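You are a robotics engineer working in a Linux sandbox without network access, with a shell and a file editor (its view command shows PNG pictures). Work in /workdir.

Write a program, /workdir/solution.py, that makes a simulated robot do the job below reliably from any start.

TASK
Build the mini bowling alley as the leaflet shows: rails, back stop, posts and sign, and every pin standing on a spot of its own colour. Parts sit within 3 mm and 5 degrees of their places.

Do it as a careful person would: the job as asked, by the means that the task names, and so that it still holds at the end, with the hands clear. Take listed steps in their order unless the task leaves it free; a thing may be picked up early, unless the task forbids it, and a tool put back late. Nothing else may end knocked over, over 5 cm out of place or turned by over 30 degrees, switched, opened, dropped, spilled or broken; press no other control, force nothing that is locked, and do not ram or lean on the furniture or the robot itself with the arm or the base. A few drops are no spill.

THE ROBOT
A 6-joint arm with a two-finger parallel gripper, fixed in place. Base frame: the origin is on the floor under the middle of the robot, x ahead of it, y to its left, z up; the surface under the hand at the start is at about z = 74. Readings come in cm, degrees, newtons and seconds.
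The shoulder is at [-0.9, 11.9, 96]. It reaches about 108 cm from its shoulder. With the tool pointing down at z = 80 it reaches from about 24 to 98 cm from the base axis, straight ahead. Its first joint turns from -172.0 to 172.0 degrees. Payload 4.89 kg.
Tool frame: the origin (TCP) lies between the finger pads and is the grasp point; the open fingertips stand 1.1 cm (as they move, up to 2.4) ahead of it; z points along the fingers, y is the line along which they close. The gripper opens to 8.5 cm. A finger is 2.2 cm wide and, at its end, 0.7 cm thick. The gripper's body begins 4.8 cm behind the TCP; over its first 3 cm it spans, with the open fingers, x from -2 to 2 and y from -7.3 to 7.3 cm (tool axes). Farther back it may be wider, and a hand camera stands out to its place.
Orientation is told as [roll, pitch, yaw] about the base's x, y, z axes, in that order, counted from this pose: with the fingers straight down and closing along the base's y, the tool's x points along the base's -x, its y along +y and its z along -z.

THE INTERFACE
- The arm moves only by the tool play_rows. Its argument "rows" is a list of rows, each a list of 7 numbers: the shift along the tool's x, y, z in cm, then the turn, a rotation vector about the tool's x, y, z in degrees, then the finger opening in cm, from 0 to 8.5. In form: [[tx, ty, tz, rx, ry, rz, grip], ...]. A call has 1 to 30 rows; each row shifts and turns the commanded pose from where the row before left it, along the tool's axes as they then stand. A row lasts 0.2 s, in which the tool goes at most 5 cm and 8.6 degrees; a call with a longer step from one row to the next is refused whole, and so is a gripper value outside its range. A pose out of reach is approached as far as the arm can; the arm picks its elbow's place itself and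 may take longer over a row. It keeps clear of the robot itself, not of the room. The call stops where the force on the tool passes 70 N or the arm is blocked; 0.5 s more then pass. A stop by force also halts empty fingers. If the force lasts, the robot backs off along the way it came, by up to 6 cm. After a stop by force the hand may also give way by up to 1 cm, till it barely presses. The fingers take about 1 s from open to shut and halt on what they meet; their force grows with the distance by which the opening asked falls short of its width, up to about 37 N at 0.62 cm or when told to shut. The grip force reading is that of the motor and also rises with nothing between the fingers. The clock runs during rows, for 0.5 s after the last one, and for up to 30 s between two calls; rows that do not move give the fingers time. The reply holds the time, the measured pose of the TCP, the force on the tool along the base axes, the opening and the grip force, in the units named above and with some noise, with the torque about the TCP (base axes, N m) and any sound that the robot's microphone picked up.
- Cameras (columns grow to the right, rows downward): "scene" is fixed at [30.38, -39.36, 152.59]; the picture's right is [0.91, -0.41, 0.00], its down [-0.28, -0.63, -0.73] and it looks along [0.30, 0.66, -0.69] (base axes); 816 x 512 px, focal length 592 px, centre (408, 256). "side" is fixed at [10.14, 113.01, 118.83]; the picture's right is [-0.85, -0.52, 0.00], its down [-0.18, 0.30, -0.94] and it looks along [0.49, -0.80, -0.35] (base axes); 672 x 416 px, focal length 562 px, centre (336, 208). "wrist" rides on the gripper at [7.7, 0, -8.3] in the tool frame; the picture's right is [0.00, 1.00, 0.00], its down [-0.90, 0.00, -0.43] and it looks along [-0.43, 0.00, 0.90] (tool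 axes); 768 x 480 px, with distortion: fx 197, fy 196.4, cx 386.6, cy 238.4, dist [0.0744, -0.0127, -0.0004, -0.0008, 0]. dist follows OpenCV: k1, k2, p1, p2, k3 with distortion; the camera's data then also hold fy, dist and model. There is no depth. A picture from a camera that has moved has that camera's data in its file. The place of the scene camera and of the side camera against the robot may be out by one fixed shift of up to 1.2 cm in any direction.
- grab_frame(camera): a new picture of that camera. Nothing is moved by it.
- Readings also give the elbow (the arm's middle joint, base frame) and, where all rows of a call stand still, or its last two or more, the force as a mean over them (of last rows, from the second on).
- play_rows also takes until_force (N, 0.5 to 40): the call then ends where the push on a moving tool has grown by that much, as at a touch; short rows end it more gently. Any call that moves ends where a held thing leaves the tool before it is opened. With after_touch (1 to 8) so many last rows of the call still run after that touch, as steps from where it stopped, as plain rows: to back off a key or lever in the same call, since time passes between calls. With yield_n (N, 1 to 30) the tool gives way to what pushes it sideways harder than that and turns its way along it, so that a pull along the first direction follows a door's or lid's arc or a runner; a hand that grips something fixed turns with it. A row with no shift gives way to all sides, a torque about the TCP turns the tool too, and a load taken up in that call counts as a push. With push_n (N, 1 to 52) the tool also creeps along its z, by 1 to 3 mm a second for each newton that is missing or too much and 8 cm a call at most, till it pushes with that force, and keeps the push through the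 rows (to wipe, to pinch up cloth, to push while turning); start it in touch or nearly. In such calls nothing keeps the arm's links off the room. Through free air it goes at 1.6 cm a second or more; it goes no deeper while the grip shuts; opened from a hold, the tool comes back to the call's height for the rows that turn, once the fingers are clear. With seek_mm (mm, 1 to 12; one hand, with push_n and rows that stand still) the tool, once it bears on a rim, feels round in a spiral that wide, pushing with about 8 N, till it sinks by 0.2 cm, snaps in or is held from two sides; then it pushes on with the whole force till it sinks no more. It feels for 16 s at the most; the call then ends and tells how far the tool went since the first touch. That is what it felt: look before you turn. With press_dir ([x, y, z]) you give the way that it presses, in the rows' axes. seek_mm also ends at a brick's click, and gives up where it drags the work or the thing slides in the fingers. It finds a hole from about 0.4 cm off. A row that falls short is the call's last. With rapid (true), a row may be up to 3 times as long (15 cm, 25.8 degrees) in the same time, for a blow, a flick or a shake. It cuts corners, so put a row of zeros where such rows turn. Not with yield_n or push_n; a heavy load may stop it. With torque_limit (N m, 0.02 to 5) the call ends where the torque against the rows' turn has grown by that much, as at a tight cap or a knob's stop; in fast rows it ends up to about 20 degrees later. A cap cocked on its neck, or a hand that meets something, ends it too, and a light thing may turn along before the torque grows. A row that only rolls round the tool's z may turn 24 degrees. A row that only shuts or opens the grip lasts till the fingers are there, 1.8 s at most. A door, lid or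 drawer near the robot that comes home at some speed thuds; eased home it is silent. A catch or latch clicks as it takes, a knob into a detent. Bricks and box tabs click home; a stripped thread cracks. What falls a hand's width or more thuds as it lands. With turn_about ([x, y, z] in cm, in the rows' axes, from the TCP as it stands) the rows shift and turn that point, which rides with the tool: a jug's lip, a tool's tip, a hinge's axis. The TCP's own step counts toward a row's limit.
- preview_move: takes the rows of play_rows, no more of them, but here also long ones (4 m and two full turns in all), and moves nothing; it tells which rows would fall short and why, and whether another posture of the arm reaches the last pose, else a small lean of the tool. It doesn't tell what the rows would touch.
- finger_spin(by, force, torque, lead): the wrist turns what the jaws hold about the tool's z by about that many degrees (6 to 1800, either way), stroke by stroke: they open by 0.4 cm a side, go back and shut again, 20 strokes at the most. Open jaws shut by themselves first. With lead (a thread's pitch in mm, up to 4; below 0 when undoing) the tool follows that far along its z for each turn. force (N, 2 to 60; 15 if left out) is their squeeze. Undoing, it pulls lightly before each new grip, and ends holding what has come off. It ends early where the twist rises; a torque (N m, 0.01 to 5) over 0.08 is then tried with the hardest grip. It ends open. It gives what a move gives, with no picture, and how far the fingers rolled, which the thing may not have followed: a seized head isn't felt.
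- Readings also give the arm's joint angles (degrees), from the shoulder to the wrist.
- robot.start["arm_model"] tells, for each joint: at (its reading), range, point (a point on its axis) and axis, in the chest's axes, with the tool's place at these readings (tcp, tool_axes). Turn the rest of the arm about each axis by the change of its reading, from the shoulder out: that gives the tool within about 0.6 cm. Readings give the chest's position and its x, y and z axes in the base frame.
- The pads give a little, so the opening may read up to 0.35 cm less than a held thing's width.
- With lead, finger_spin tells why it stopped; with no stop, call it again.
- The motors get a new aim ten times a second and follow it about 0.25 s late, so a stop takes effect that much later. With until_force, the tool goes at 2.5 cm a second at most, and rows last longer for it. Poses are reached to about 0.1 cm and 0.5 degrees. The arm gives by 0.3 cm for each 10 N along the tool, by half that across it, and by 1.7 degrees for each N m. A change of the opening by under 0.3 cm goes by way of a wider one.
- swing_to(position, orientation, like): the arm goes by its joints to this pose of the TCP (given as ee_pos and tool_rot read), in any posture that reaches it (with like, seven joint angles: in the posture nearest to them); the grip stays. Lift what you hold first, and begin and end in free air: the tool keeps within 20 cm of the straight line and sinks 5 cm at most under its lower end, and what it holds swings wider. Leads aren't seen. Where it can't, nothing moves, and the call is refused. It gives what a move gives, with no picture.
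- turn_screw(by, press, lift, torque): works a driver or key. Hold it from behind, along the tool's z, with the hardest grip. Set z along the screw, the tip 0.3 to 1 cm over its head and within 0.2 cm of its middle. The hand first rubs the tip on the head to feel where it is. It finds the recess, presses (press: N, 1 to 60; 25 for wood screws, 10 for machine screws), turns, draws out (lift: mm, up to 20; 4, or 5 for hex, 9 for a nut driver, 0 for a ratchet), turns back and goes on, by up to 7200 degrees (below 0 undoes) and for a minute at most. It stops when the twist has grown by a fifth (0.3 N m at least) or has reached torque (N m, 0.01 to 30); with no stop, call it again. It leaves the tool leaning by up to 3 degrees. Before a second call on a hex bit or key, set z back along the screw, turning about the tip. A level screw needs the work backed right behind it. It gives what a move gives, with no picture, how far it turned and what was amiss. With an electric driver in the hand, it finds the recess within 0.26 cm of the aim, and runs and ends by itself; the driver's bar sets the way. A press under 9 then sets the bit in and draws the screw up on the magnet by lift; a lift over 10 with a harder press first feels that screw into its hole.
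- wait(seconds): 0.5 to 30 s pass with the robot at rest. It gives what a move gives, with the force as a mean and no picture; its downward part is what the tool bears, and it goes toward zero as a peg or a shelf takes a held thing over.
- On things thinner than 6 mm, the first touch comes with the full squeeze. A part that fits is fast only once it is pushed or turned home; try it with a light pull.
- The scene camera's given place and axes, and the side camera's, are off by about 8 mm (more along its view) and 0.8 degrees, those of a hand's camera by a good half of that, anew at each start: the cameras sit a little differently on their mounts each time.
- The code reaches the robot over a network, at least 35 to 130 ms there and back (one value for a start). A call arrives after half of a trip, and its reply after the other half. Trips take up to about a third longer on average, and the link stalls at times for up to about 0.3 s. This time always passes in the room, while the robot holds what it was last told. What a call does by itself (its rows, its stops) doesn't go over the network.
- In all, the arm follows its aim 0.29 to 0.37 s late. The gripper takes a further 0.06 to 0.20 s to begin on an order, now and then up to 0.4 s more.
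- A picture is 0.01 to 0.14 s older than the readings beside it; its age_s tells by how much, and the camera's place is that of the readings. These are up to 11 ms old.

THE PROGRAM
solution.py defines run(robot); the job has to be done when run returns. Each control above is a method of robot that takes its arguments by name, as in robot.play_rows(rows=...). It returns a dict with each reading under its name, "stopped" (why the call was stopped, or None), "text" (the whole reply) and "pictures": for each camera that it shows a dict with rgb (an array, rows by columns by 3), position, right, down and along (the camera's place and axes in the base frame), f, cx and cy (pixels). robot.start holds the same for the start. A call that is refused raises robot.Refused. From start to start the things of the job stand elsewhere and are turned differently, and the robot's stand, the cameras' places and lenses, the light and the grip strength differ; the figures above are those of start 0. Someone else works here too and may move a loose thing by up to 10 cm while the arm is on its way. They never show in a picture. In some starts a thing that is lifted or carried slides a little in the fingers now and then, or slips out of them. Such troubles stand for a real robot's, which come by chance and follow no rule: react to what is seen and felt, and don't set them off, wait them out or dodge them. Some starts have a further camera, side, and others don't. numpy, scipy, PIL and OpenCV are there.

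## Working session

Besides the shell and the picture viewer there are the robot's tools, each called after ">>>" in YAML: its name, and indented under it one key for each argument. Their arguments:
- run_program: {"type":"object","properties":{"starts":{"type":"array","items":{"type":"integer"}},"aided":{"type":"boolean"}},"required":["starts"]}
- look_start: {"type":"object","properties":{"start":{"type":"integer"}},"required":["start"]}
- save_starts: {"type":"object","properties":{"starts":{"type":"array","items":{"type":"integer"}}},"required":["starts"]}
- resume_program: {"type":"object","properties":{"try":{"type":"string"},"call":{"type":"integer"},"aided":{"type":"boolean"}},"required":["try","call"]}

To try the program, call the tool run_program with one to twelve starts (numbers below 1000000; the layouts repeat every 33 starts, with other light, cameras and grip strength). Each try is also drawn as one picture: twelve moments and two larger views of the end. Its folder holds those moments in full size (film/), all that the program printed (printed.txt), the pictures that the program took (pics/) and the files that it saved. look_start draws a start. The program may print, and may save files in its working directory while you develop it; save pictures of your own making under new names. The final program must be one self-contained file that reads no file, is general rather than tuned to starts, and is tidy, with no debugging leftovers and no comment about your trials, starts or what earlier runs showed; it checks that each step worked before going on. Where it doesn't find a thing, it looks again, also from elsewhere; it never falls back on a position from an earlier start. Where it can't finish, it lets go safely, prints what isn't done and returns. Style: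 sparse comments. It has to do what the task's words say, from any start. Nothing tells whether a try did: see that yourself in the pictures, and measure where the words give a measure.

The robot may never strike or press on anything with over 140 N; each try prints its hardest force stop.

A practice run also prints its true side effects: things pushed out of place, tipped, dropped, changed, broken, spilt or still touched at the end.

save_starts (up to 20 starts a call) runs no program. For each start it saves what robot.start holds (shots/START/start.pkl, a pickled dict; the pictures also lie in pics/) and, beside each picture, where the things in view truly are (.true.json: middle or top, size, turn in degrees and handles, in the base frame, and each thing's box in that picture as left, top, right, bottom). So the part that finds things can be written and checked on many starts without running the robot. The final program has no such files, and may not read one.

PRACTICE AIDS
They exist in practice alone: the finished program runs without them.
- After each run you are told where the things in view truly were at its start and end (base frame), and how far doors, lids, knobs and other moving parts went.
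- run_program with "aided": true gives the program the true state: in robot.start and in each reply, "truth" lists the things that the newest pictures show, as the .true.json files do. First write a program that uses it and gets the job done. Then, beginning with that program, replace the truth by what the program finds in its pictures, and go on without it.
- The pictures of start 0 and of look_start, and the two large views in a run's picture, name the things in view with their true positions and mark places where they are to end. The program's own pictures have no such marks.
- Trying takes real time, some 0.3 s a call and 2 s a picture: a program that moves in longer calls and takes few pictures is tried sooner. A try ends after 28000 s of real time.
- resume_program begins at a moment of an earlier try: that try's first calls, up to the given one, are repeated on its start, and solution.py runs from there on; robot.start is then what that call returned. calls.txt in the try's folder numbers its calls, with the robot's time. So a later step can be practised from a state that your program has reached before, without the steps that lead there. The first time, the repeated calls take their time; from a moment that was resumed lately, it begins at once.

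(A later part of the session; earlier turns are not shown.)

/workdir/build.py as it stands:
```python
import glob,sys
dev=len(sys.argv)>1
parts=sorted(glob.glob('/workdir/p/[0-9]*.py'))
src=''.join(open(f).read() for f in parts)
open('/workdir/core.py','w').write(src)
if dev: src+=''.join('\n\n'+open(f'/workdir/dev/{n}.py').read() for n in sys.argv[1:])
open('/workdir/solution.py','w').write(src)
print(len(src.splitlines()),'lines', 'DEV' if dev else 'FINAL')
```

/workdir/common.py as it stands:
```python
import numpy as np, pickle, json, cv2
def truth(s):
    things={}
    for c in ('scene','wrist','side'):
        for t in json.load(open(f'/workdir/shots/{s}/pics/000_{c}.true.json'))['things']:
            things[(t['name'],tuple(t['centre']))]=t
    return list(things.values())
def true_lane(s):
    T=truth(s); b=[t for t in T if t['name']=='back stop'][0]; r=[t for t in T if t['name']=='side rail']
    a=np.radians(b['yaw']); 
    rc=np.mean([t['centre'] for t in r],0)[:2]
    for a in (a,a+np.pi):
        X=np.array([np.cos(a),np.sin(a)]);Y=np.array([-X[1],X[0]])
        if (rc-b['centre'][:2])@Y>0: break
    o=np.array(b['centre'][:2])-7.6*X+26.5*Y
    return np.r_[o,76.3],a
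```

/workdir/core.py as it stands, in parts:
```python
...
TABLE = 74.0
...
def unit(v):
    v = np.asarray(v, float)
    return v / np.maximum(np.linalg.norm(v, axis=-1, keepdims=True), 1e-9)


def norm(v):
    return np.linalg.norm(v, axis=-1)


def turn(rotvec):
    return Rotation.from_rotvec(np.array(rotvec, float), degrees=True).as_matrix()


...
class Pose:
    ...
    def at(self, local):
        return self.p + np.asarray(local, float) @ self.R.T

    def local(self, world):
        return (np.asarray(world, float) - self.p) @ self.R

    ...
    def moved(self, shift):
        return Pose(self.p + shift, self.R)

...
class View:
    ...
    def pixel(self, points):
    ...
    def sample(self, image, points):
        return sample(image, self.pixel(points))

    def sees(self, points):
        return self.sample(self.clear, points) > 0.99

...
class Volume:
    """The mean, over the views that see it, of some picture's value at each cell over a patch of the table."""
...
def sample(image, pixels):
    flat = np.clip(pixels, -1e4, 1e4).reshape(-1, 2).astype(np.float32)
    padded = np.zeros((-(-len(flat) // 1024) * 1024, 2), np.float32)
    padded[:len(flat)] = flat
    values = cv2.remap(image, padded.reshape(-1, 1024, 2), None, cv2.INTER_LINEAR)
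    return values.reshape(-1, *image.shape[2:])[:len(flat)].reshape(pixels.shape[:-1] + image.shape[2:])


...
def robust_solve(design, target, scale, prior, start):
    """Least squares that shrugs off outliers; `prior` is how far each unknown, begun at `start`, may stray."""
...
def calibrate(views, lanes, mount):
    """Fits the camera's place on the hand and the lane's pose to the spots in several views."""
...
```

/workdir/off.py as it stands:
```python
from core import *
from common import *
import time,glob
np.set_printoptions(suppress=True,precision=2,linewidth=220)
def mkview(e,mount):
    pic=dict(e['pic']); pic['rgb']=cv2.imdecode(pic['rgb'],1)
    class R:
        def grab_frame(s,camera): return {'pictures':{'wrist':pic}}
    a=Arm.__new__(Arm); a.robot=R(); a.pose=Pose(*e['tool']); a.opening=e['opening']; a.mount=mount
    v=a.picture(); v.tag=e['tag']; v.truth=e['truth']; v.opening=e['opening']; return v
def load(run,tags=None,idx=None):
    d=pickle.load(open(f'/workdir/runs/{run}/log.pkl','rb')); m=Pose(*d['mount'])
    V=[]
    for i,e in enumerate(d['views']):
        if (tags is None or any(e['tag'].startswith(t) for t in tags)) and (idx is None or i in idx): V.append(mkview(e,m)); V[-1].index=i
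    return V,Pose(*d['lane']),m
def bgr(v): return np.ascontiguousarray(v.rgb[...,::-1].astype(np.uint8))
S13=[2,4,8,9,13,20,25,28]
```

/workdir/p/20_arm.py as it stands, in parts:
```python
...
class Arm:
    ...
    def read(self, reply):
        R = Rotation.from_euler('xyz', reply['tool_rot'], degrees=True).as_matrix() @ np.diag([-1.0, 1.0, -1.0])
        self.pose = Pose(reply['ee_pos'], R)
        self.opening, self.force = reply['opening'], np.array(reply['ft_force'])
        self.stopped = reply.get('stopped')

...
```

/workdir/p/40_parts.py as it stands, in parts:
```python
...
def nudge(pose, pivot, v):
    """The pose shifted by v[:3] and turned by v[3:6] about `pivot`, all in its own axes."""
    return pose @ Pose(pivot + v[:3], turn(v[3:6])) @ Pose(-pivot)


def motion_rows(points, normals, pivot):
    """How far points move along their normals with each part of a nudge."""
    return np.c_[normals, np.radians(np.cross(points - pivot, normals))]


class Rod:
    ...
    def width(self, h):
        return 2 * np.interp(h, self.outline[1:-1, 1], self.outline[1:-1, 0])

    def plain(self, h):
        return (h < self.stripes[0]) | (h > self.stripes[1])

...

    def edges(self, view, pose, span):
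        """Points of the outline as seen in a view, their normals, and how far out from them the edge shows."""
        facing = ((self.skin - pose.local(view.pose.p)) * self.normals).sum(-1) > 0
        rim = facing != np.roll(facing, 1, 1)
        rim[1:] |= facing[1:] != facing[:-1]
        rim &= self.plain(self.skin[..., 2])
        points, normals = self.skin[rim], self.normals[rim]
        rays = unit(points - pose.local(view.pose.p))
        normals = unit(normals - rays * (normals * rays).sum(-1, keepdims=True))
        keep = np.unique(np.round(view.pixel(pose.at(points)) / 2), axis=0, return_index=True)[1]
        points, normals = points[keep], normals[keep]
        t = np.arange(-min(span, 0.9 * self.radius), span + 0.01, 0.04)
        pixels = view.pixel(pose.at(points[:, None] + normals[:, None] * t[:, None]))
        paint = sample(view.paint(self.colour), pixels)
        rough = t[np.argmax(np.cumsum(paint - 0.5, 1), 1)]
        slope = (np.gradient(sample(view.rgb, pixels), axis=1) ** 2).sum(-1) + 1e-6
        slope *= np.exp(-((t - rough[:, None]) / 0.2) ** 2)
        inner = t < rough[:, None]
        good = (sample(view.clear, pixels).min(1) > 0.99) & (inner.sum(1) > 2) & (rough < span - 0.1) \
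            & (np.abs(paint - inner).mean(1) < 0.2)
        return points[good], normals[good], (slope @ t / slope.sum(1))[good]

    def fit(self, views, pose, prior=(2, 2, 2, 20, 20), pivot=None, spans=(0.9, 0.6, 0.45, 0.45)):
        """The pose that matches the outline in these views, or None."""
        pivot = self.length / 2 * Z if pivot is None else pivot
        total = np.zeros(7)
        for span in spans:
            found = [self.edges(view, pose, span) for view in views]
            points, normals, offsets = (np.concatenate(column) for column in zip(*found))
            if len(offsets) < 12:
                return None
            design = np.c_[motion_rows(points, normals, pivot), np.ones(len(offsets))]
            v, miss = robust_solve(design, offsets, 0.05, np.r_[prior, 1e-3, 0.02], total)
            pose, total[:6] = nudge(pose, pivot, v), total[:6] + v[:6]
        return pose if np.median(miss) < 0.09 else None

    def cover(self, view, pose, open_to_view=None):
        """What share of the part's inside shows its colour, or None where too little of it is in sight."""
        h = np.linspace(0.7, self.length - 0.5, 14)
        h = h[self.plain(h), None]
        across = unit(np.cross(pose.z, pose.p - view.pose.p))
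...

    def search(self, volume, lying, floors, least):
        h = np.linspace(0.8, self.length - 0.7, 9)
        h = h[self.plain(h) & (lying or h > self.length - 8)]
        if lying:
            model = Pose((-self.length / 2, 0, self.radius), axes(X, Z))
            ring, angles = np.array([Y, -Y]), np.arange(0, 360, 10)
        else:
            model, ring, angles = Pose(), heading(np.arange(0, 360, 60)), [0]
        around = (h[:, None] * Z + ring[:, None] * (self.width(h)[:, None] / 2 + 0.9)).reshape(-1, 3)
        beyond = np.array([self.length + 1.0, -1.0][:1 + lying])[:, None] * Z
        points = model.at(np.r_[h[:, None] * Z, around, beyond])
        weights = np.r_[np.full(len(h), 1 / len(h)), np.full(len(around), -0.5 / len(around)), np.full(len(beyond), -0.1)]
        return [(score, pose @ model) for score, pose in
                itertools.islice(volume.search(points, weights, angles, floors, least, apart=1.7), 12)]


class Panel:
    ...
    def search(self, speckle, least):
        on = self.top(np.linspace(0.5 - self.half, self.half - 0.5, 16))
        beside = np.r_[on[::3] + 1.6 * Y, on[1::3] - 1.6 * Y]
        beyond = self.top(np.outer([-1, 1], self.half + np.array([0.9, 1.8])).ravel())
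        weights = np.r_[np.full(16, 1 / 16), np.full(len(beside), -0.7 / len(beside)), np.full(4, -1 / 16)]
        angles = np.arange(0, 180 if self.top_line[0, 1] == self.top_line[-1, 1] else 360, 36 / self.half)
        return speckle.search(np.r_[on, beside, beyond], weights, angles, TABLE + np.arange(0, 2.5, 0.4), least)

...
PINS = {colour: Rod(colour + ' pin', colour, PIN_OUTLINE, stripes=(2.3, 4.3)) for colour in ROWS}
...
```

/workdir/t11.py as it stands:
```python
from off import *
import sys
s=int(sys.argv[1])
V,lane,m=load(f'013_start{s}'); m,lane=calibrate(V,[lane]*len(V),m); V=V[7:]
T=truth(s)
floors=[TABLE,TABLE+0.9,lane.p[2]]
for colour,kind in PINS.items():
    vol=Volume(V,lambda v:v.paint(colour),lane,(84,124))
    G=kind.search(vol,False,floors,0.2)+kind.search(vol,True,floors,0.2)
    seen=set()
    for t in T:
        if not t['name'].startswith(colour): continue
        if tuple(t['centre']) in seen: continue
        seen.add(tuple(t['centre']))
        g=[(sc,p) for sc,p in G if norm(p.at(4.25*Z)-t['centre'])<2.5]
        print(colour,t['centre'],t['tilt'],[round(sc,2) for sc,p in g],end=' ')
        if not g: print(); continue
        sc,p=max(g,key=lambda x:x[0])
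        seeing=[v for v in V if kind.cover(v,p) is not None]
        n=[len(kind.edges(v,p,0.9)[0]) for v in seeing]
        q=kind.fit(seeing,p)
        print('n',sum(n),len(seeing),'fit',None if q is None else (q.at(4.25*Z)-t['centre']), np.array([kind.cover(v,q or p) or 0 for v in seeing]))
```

```bash
cd /workdir && python t11.py 4 | grep -i green; python t11.py 9 | grep blue; python t11.py 28 | grep green;  python t11.py 20 | grep green; python t11.py 13 | grep green; cat > t12.py <<'E'
from off import *
ims=[]
for s,i in ((4,26),(9,25),(28,26),(20,26)):
    V,lane,m=load(f'013_start{s}')
    ims.append(bgr(V[i]))
cv2.imwrite('v/a.png',np.vstack([np.hstack(ims[:2]),np.hstack(ims[2:])]))
E
python t12.py
```

```text
green [21.2, 70.0, 75.5] 90 [0.65, 0.61] n 236 10 fit None [1.   0.   0.67 0.73 0.77 0.73 0.74 0.8  0.73 0.77]
green [21.9, 60.2, 79.1] 0 [0.76, 0.72, 0.5] n 404 8 fit [-0.    0.05  0.11] [0.94 0.77 0.93 0.73 0.87 0.87 0.83 1.  ]
green [22.6, 72.8, 75.5] 90 [0.73, 0.61] n 207 9 fit [ 0.24  0.23 -0.73] [0.36 0.63 0.7  0.8  0.67 0.67 0.7  0.7  0.67]
blue [60.8, 42.5, 79.1] 0 [0.75, 0.6, 0.56] n 430 10 fit [-0.01  0.05  0.11] [0.86 0.7  0.   0.7  0.87 0.73 0.93 1.   0.83 0.77]
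blue [51.4, 70.2, 75.5] 90 [0.93, 0.52] n 216 7 fit [-0.    0.03  0.05] [0.37 0.4  0.57 0.7  0.8  0.82 0.83]
blue [72.3, 45.4, 79.1] 0 [0.74, 0.64, 0.5] n 544 11 fit [-0.01  0.07  0.07] [0.9  0.9  0.8  0.56 0.9  0.8  0.97 1.   0.73 0.5  0.9 ]
blue [75.8, 53.7, 79.1] 0 [0.77, 0.66, 0.47] n 498 8 fit [-0.01  0.06  0.05] [0.8  0.96 0.87 0.73 1.   1.   0.73 0.9 ]
green [57.1, 69.1, 75.5] 90 [0.86, 0.82] n 237 7 fit [ 0.04  0.06 -0.06] [0.5  0.43 0.6  0.73 1.   1.   0.97]
green [71.5, 46.8, 79.1] 0 [0.75, 0.69, 0.45] n 553 11 fit [-0.01  0.06  0.03] [0.87 0.77 0.9  0.93 0.8  0.67 1.   1.   0.83 0.77 0.93]
green [54.0, 69.5, 78.2] 0 [0.73, 0.56, 0.61] n 244 5 fit [ 0.07  0.04 -0.06] [0.82 0.6  0.87 0.83 0.9 ]
green [59.5, 67.7, 78.2] 0 [0.75, 0.45, 0.45, 0.68, 0.57] n 255 7 fit [ 0.   -0.05  2.35] [0.6  0.6  0.67 0.57 0.92 0.93 0.93]
green [88.2, 49.9, 75.5] 90 [0.83, 0.69] n 414 10 fit [-0.07  0.62 -0.06] [0.8  0.83 0.93 0.97 0.97 0.93 0.8  0.8  0.9  0.97]
green [90.9, 52.3, 78.2] 0 [0.72, 0.7, 0.38, 0.62] n 491 9 fit [ 0.05 -0.    0.05] [0.95 0.9  1.   0.97 0.83 0.83 0.73 0.87 1.  ]
green [73.1, -24.6, 75.5] 90 [0.86, 0.62] n 249 9 fit None [0.73 0.66 0.84 0.83 0.73 0.81 0.67 0.73 0.63]
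green [81.6, -50.8, 78.2] 0 [0.75, 0.74, 0.65] n 362 7 fit [ 0.03 -0.   -0.02] [0.9  1.   1.   0.83 0.93 0.8  0.87]
green [75.0, -47.1, 79.1] 0 [0.75, 0.73] n 299 5 fit [ 0.03 -0.01 -0.05] [0.77 0.9  0.9  0.77 1.  ]
```

View /workdir/v/a.png

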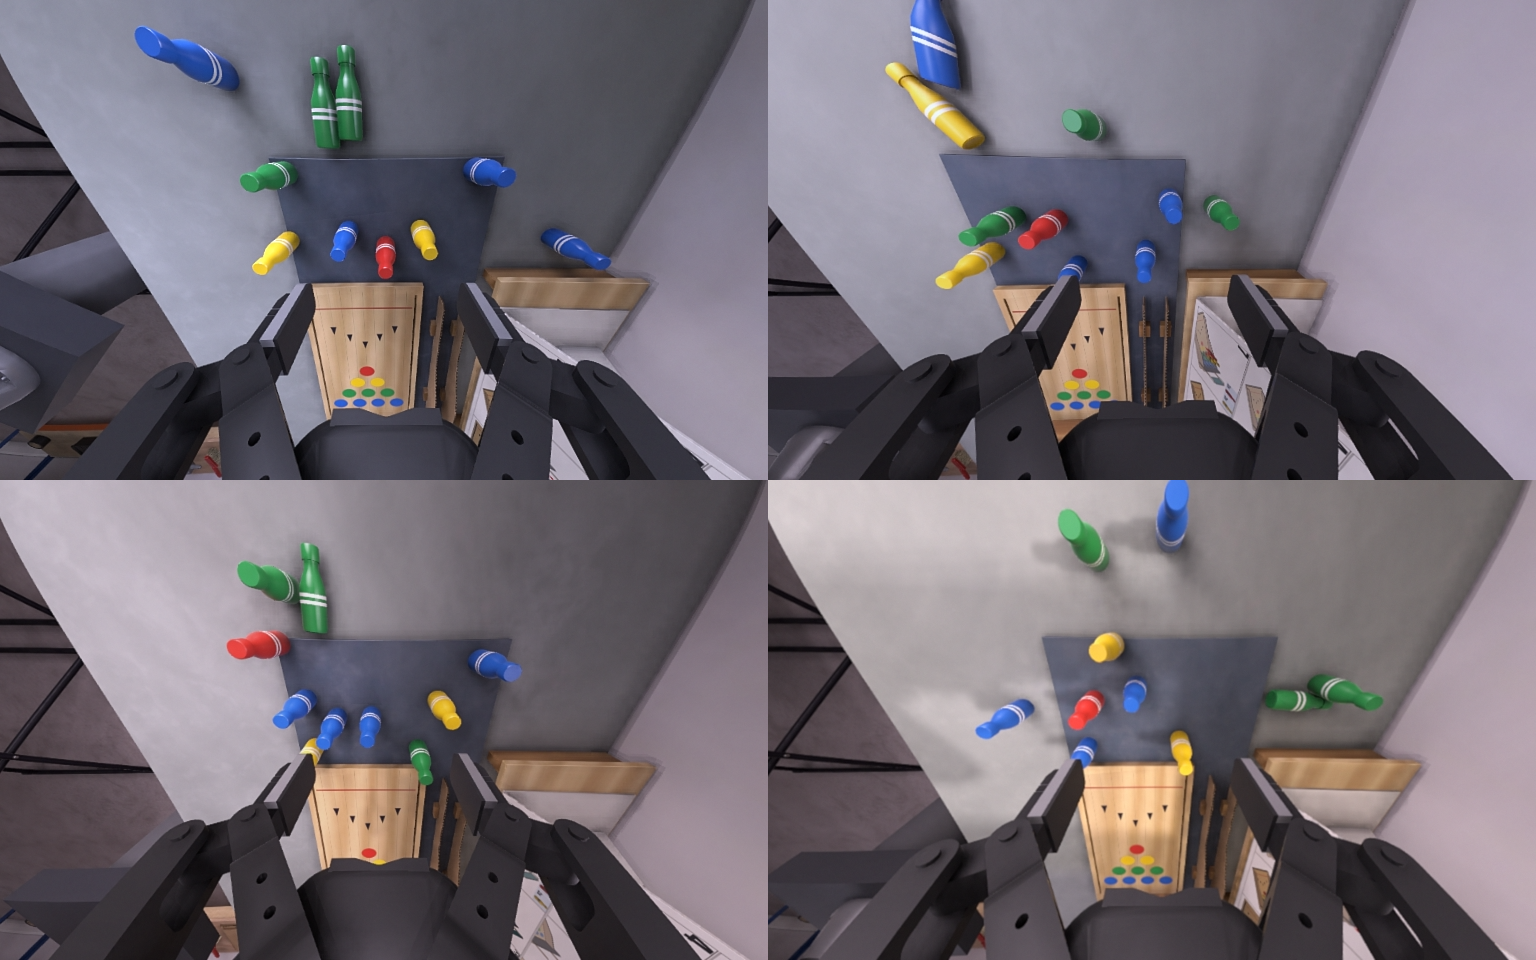

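```bash
cd /workdir && python - <<'E'
from common import *
import collections
c=collections.Counter()
for s in range(33):
    for t in truth(s):
        if 'pin' in t['name']: c[(t['tilt'],round(t['centre'][2],1))]+=1
print(sorted(c.items()))
print(truth(4)[0])
for s in range(33):
    o,a=true_lane(s); R=np.array([[np.cos(a),np.sin(a)],[-np.sin(a),np.cos(a)]])
    t=[t for t in truth(s) if 'sign' in t['name']][0]
    print(s,np.round(o[:2],1),round(np.degrees(a)),'sign',np.round(R@(np.array(t['centre'][:2])-o[:2]),1),t['centre'][2],round((t['yaw']-np.degrees(a)+90)%180-90),t['tilt'],end=' | ' if s%2==0 else '\n')
E
```

```text
[((0, 78.2), 82), ((0, 78.3), 3), ((0, 79.1), 220), ((90, 75.5), 25)]
{'name': 'side rail', 'centre': [67.7, 47.9, 78.2], 'size': [38.4, 0.3, 6.1], 'yaw': -45.0, 'tilt': 0, 'foot_top_z': [75.2, 81.3], 'box': [250, 167, 349, 233]}
0 [57.4 26. ] 0 sign [  9.9 -30.2] 77.6 6 0 | 1 [57.4 21. ] 0 sign [ -4.1 -42. ] 77.6 1 0
2 [57.4 26. ] 0 sign [ -3.8 -46.1] 75.3 64 90 | 3 [57.4 16. ] 0 sign [  9.1 -32.5] 77.6 0 0
4 [57.6 37.8] 45 sign [ -5.8 -49.9] 76.7 -15 0 | 5 [ 44.9 -50.5] -45 sign [  2.4 -50.2] 76.7 27 0
6 [57.4 21. ] 0 sign [  3.3 -34.2] 77.6 9 0 | 7 [57.4 26. ] 0 sign [  0.5 -32. ] 77.6 25 0
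8 [57.4 26. ] 0 sign [  8.3 -30.2] 77.6 -7 0 | 9 [57.4 16. ] 0 sign [ -3.  -46.5] 77.3 40 11
10 [ 57.4 -24. ] 0 sign [  6.9 -32.9] 77.6 14 0 | 11 [ 44.9 -50.5] -45 sign [ -6.8 -36.5] 77.6 50 0
12 [57.4 21. ] 0 sign [  3.9 -48.2] 77.3 -68 4 | 13 [ 37.8 -57.6] -45 sign [ -6.  -34.7] 77.6 -1 0
14 [ 67.4 -14. ] 0 sign [ -0.8 -50.4] 76.7 -29 0 | 15 [57.4 16. ] 0 sign [ -3.2 -42.3] 77.6 74 0
16 [57.4 16. ] 0 sign [  0.2 -31.9] 77.6 5 0 | 17 [57.4 21. ] 0 sign [  4.6 -48.6] 76.7 21 0
18 [ 62.4 -19. ] 0 sign [ -5.7 -42.5] 77.6 7 0 | 19 [57.4 16. ] 0 sign [ -4.1 -41.3] 77.6 -74 0
20 [62.4 16. ] 0 sign [ -4.2 -36.7] 77.6 56 0 | 21 [62.4 26. ] 0 sign [ -7.6 -30.9] 77.6 0 0
22 [62.4 16. ] 0 sign [  0.2 -32.1] 77.6 16 0 | 23 [ 44.9 -50.5] -45 sign [ -7.1 -39.9] 77.6 2 0
24 [57.4 26. ] 0 sign [  9.1 -32.5] 77.6 0 0 | 25 [67.4 21. ] 0 sign [ -1.6 -33.6] 77.6 1 0
26 [57.4 21. ] 0 sign [ -5.4 -48.1] 76.7 2 0 | 27 [57.4 21. ] 0 sign [  9.1 -32.5] 77.6 0 0
28 [62.4 21. ] 0 sign [ -7.7 -33.4] 77.6 77 0 | 29 [57.4 31. ] 0 sign [ -2.6 -33.7] 77.6 6 0
30 [62.4 16. ] 0 sign [ -4.9 -42.6] 77.6 -5 0 | 31 [57.4 16. ] 0 sign [ -2.9 -31.2] 77.6 15 0
32 [57.4 21. ] 0 sign [ -1.4 -42.7] 77.6 -7 0 | 
```

```bash
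cd /workdir && python - <<'E'
s=open('p/40_parts.py').read()
a=s.index("    def edges(self, view, pose, span):"); b=s.index("    def search(self, volume, lying")
s=s[:a]+'''    def edges(self, view, pose, span):
        """The outline's points in sight, their normals, how far out from them an edge shows, and if it is a clean one."""
        eye = pose.local(view.pose.p)
        facing = ((self.skin - eye) * self.normals).sum(-1) > 0
        rim = facing != np.roll(facing, 1, 1)
        rim[1:] |= facing[1:] != facing[:-1]
        rim &= self.plain(self.skin[..., 2])
        points, normals = self.skin[rim], self.normals[rim]
        keep = np.unique(np.round(view.pixel(pose.at(points)) / 2) @ [1e4, 1], return_index=True)[1]
        points, rays = points[keep], unit(points[keep] - eye)
        normals = unit(normals[keep] - rays * (normals[keep] * rays).sum(-1, keepdims=True))
        t = np.arange(-min(span, 0.9 * self.radius), span + 0.01, 0.04)
        pixels = view.pixel(pose.at(points[:, None] + normals[:, None] * t[:, None]))
        paint = sample(view.paint(self.colour), pixels)
        rough = t[np.argmax(np.cumsum(paint - 0.5, 1), 1)]
        slope = (np.gradient(sample(view.rgb, pixels), axis=1) ** 2).sum(-1) + 1e-6
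        slope *= np.exp(-((t - rough[:, None]) / 0.2) ** 2)
        inner = t < rough[:, None]
        clean = (inner.sum(1) > 2) & (rough < span - 0.1) & (np.abs(paint - inner).mean(1) < 0.2)
        seen = sample(view.clear, pixels).min(1) > 0.99
        return points[seen], normals[seen], (slope @ t / slope.sum(1))[seen], clean[seen]

    def all_edges(self, views, pose, span):
        return [np.concatenate(column) for column in zip(*(self.edges(view, pose, span) for view in views))]

    def fit(self, views, pose, prior, pivot=None, spans=(0.9, 0.6, 0.45)):
        """The pose near this one that best matches the outline in these views, and what share of it they confirm."""
        pivot = self.length / 2 * Z if pivot is None else pivot
        total = np.zeros(7)
        for span in spans:
            points, normals, offsets, clean = self.all_edges(views, pose, span)
            if clean.sum() < 12:
                return pose, 0.0
            design = np.c_[motion_rows(points, normals, pivot), np.ones(len(offsets))][clean]
            v, miss = robust_solve(design, offsets[clean], 0.05, np.r_[prior, 1e-3, 0.02], total)
            pose, total[:6] = nudge(pose, pivot, v), total[:6] + v[:6]
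        return pose, np.sum(miss < 0.12) / len(clean)

    def cover(self, view, pose):
        """What share of the part's inside shows its colour, or None where too little of it is in sight."""
        h = np.linspace(0.7, self.length - 0.5, 14)
        h = h[self.plain(h), None]
        across = unit(np.cross(pose.z, pose.p - view.pose.p))
        points = np.concatenate([pose.p + h * pose.z + side * 0.3 * self.width(h) * across for side in (-1, 0, 1)])
        free = view.sees(points)
        return np.mean(view.sample(view.paint(self.colour), points[free]) > 0.5) if free.mean() > 0.35 else None

'''+s[b:]
open('p/40_parts.py','w').write(s)
E
cat > t11.py <<'E'
from off import *
import sys
def best_views(views,point,count=6):
    return sorted((v for v in views if v.sees(point)),key=lambda v:norm(v.pose.p-point))[:count]
for s in S13:
  V,lane,m=load(f'013_start{s}'); m,lane=calibrate(V,[lane]*len(V),m); V=V[7:]
  T=truth(s)
  floors=[TABLE,TABLE+0.9,lane.p[2]]
  print('---',s)
  for colour,kind in PINS.items():
    vol=Volume(V,lambda v:v.paint(colour),lane.moved(lane.y*40),(84,50))
    G=kind.search(vol,False,floors,0.4)+kind.search(vol,True,floors,0.45)
    out=[]
    for sc,p in G:
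        up=p.z[2]>0.9
        alts=[p] if up else [p,p@Pose(8.5*Z,turn(180*X))]
        for q in alts:
            vs=best_views(V,q.at(4*Z))
            if len(vs)<2: continue
            q,sup=kind.fit(vs,q,(2,2,1,0.3,0.3) if up else (0.1,2,2,20,0.3))
            c=q.at(4.25*Z); e=min([t for t in T if colour in t['name']],key=lambda t:norm(c-t['centre']))
            err=norm(c-e['centre'])
            if sup>0.25 or err<0.25: out.append('%s%s %.2f/%.2f/%.2f'%('*' if err<0.25 else '','U' if up else 'L',sc,sup,np.median([kind.cover(v,q) or 0 for v in vs])))
    print(colour,len(G),' '.join(out))
E
python build.py; time python t11.py
```

```text
888 lines FINAL
--- 2
blue 16 *U 0.77/0.47/0.80 *U 0.76/0.56/0.80 *U 0.76/0.42/0.77 U 0.71/0.45/0.83 *U 0.53/0.49/0.75 *U 0.45/0.44/0.77
green 9 U 0.75/0.51/0.90 *U 0.74/0.50/0.83 *U 0.68/0.36/0.85 *U 0.68/0.50/0.77 *U 0.67/0.50/0.83 *U 0.58/0.52/0.80
yellow 15 *U 0.80/0.67/0.88 *U 0.71/0.67/0.83 *U 0.65/0.66/0.83 *U 0.55/0.69/0.88 *U 0.51/0.67/0.83 *U 0.41/0.68/0.88
red 3 *U 0.75/0.58/0.97 *U 0.66/0.50/0.97
--- 4
blue 22 *U 0.81/0.60/0.89 *U 0.78/0.62/0.83 *U 0.75/0.60/0.83 *U 0.75/0.49/0.80 *U 0.74/0.71/0.83 U 0.68/0.32/0.75 *U 0.60/0.71/0.83 *U 0.57/0.60/0.89 *U 0.48/0.60/0.89 L 0.61/0.27/0.37 L 0.59/0.31/0.51
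green 12 *U 0.76/0.59/0.85 *U 0.68/0.61/0.85 *U 0.53/0.60/0.83 *L 0.73/0.54/0.75 *L 0.62/0.22/0.70 *L 0.62/0.62/0.67
yellow 11 *U 0.77/0.56/0.88 *U 0.76/0.66/0.83 *U 0.70/0.66/0.85 *U 0.56/0.56/0.88 *U 0.47/0.66/0.83
red 5 *U 0.74/0.58/0.90
--- 8
blue 9 *U 0.77/0.54/0.72 *U 0.73/0.52/0.73 *U 0.73/0.42/0.78 *U 0.73/0.38/0.77 *U 0.59/0.45/0.70 *U 0.58/0.37/0.78
green 15 *U 0.77/0.52/0.98 *U 0.74/0.55/0.83 *U 0.66/0.32/0.78 *U 0.58/0.46/0.97 *L 0.89/0.75/1.00
yellow 13 *U 0.79/0.49/0.83 *U 0.73/0.54/0.83 *L 0.89/0.72/0.93 L 0.89/0.31/0.70 *L 0.67/0.72/0.93 L 0.49/0.34/0.30
red 2 *U 0.77/0.59/0.88
--- 9
blue 18 *U 0.76/0.61/0.85 *U 0.76/0.53/0.87 *U 0.74/0.55/0.77 *U 0.69/0.58/0.78 *U 0.62/0.60/0.85 *L 0.93/0.58/0.73 L 0.51/0.33/0.68
green 16 *U 0.78/0.53/0.93 *U 0.73/0.45/0.74 *U 0.72/0.65/0.85 *U 0.70/0.53/0.93 *U 0.47/0.45/0.82 *U 0.42/0.67/0.85
yellow 14 *U 0.76/0.61/0.85 *U 0.69/0.63/0.85 *L 0.88/0.77/0.83 L 0.60/0.37/0.30 L 0.59/0.28/0.78 *L 0.59/0.77/0.83
red 4 *U 0.80/0.61/0.93
--- 13
blue 14 *U 0.81/0.50/0.75 *U 0.76/0.58/0.83 *U 0.75/0.52/0.88 *U 0.74/0.57/0.82 *U 0.58/0.58/0.83 *U 0.55/0.57/0.82
green 21 *U 0.76/0.63/0.88 *U 0.75/0.55/0.90 *U 0.75/0.64/0.92 *U 0.75/0.56/0.77 *U 0.56/0.63/0.88 *U 0.48/0.65/0.92 *L 0.84/0.73/0.82 *L 0.59/0.63/0.79 L 0.49/0.29/0.30
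yellow 12 *U 0.76/0.63/0.87 *U 0.75/0.55/0.78 *U 0.69/0.63/0.87 *U 0.64/0.51/0.88 *U 0.48/0.53/0.78
red 8 *U 0.79/0.71/0.86 *U 0.75/0.72/0.86 L 0.63/0.28/0.30
--- 20
blue 19 *U 0.78/0.51/0.88 *U 0.77/0.44/0.80 *U 0.76/0.58/0.80 *U 0.76/0.55/0.80 *U 0.69/0.53/0.88 *U 0.55/0.52/0.78 L 0.66/0.28/0.86
green 17 *U 0.72/0.63/0.87 *U 0.67/0.64/0.85 *L 0.84/0.65/0.90
yellow 9 *U 0.76/0.50/0.83 *U 0.75/0.53/0.92 *U 0.74/0.54/0.92 *U 0.55/0.46/0.83
red 5 *U 0.77/0.60/0.92 *U 0.70/0.61/0.92 *U 0.54/0.59/0.92
--- 25
blue 19 *U 0.76/0.55/0.80 *U 0.74/0.44/0.93 *U 0.73/0.37/0.65 U 0.67/0.29/0.90 *U 0.60/0.55/0.80 *U 0.57/0.54/0.80 *L 0.93/0.55/0.75 L 0.93/0.28/0.65 *L 0.55/0.56/0.75
green 16 *U 0.76/0.58/0.87 U 0.76/0.41/0.97 *U 0.68/0.57/0.87 *L 0.91/0.73/0.87 L 0.91/0.25/0.82 L 0.60/0.40/0.30 L 0.54/0.40/0.30 *L 0.50/0.75/0.87 L 0.46/0.26/0.30
yellow 9 *U 0.77/0.51/0.92 *U 0.75/0.50/1.00
red 4 *U 0.75/0.57/0.97
--- 28
blue 11 *U 0.77/0.51/0.80 *U 0.74/0.53/0.82 *U 0.74/0.55/0.80 *U 0.74/0.51/0.83 *U 0.62/0.54/0.82 *U 0.59/0.53/0.83 *U 0.48/0.55/0.80
green 17 *U 0.74/0.49/0.93 U 0.72/0.25/0.87 *L 0.87/0.72/0.87 L 0.56/0.32/0.30 L 0.49/0.34/0.30
yellow 11 *U 0.77/0.54/0.82 *U 0.76/0.54/0.97 *U 0.71/0.55/0.97 *U 0.62/0.41/0.97 *U 0.52/0.52/0.77
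red 5 *U 0.77/0.64/0.85 *U 0.46/0.62/0.85
real	1m55.360s
user	1m49.556s
sys	0m7.624s
```

```bash
cd /workdir && python - <<'E'
s=open('p/40_parts.py').read()
s=s.replace('''        t = np.arange(-min(span, 0.9 * self.radius), span + 0.01, 0.04)
''','''        sight = points + 0.3 * normals - eye
        h = np.linspace(0, self.length, 18)
        crossings = eye + sight[:, None] * ((h - eye[2]) / (sight[:, 2:] + 1e-9))[..., None]
        outermost = (norm(crossings[..., :2]) > self.width(h) / 2).all(1)
        points, normals = points[outermost], normals[outermost]
        t = np.arange(-min(span, 0.9 * self.radius), span + 0.01, 0.04)
''')
open('p/40_parts.py','w').write(s)
E
python build.py; cat > t12.py <<'E'
from off import *
tiles=[]
for s in (2,25,28):
    V,lane,m=load(f'013_start{s}'); m,lane=calibrate(V,[lane]*len(V),m); V=V[7:]
    T=[t for t in truth(s) if 'green' in t['name'] and t['tilt']==0][0]
    kind=PINS['green']; c=np.array(T['centre']); p=Pose([c[0],c[1],74.0 if c[2]<78.6 else 74.9])
    vs=sorted((v for v in V if v.sees(c)),key=lambda v:norm(v.pose.p-c))[:6]
    q,sup=kind.fit(vs,p,(2,2,0.01,0.3,0.3)); print(q.p-p.p,sup, kind.fit(vs,p,(2,2,1,0.3,0.3))[0].p-p.p)
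    row=[]
    for v in vs:
        px=v.pixel(c); K=3.5; M=np.array([[K,0,128-K*px[0]],[0,K,128-K*px[1]]])
        im=cv2.warpAffine(bgr(v),M,(256,256),flags=cv2.INTER_CUBIC)
        pts,n,off,cl=kind.edges(v,q,0.45)
        for a,o,k in zip(v.pixel(q.at(pts)),off,cl):
            a=M@np.r_[a,1]; cv2.circle(im,(int(round(a[0])),int(round(a[1]))),1,(0,0,255) if not k else (0,255,255) if abs(o)>0.12 else (255,255,255),-1)
        row.append(im)
    row+=[np.zeros_like(row[0])]*(6-len(row))
    tiles.append(np.hstack(row))
cv2.imwrite('v/a.png',np.vstack(tiles))
E
python t12.py
```

```text
893 lines FINAL
[-0.11  0.02  0.02] 0.6309859154929578 [-0.05  0.02  0.15]
[-0.04  0.03  0.01] 0.5927051671732523 [-0.01  0.03  0.19]
[-0.04  0.09  0.01] 0.6754617414248021 [-0.04  0.09  0.04]
```

View /workdir/v/a.png

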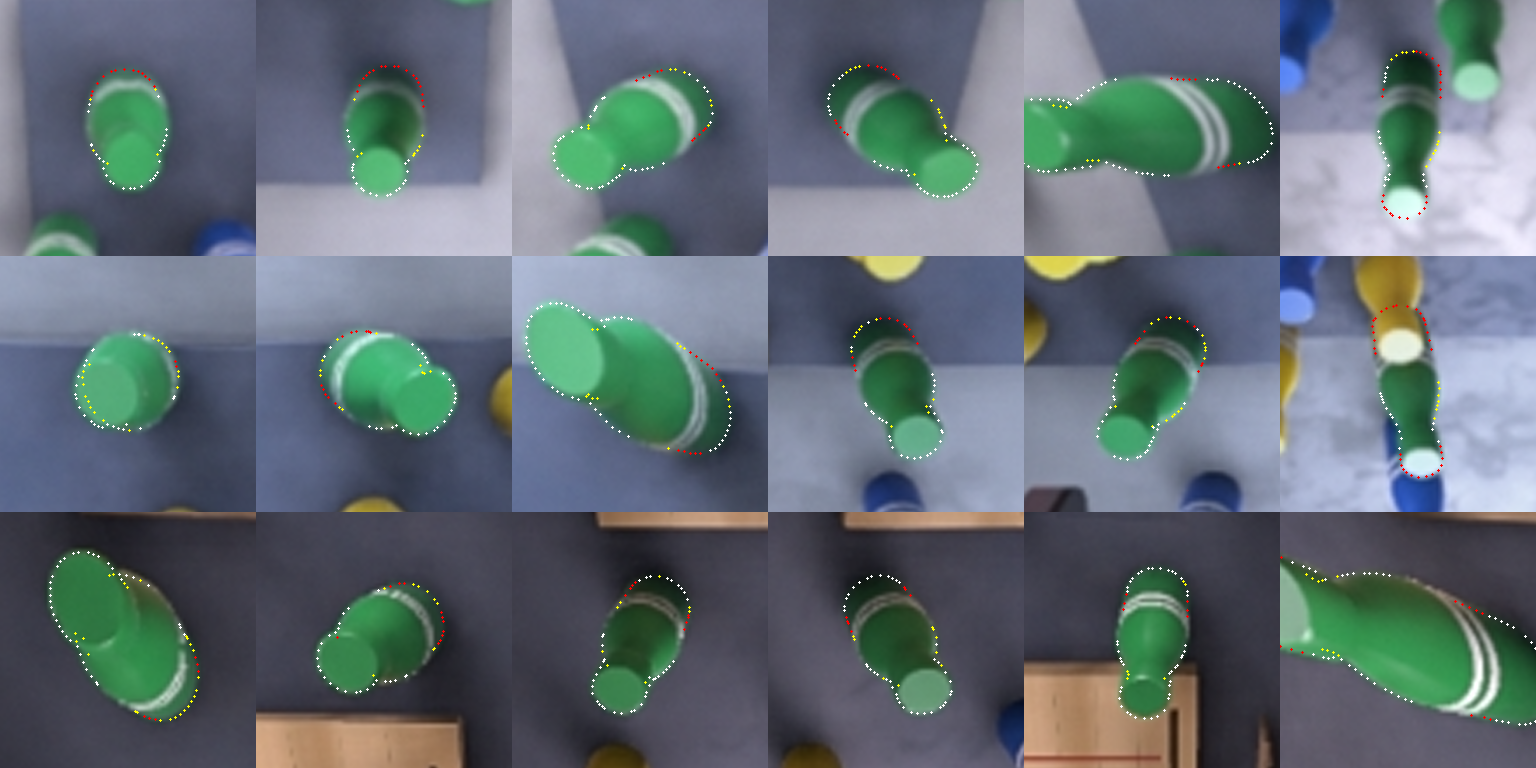

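```bash
cd /workdir && python - <<'E'
import cv2,numpy as np
ims=[]
for s in (0,20,4,13):
    a=cv2.imread(f'shots/{s}/pics/000_scene.png'); b=cv2.imread(f'shots/{s}/pics/000_side.png')
    ims.append(np.hstack([cv2.resize(a,(663,416)),b]))
cv2.imwrite('v/a.png',np.vstack(ims[:3]))
E
```

```text
(no output)
```

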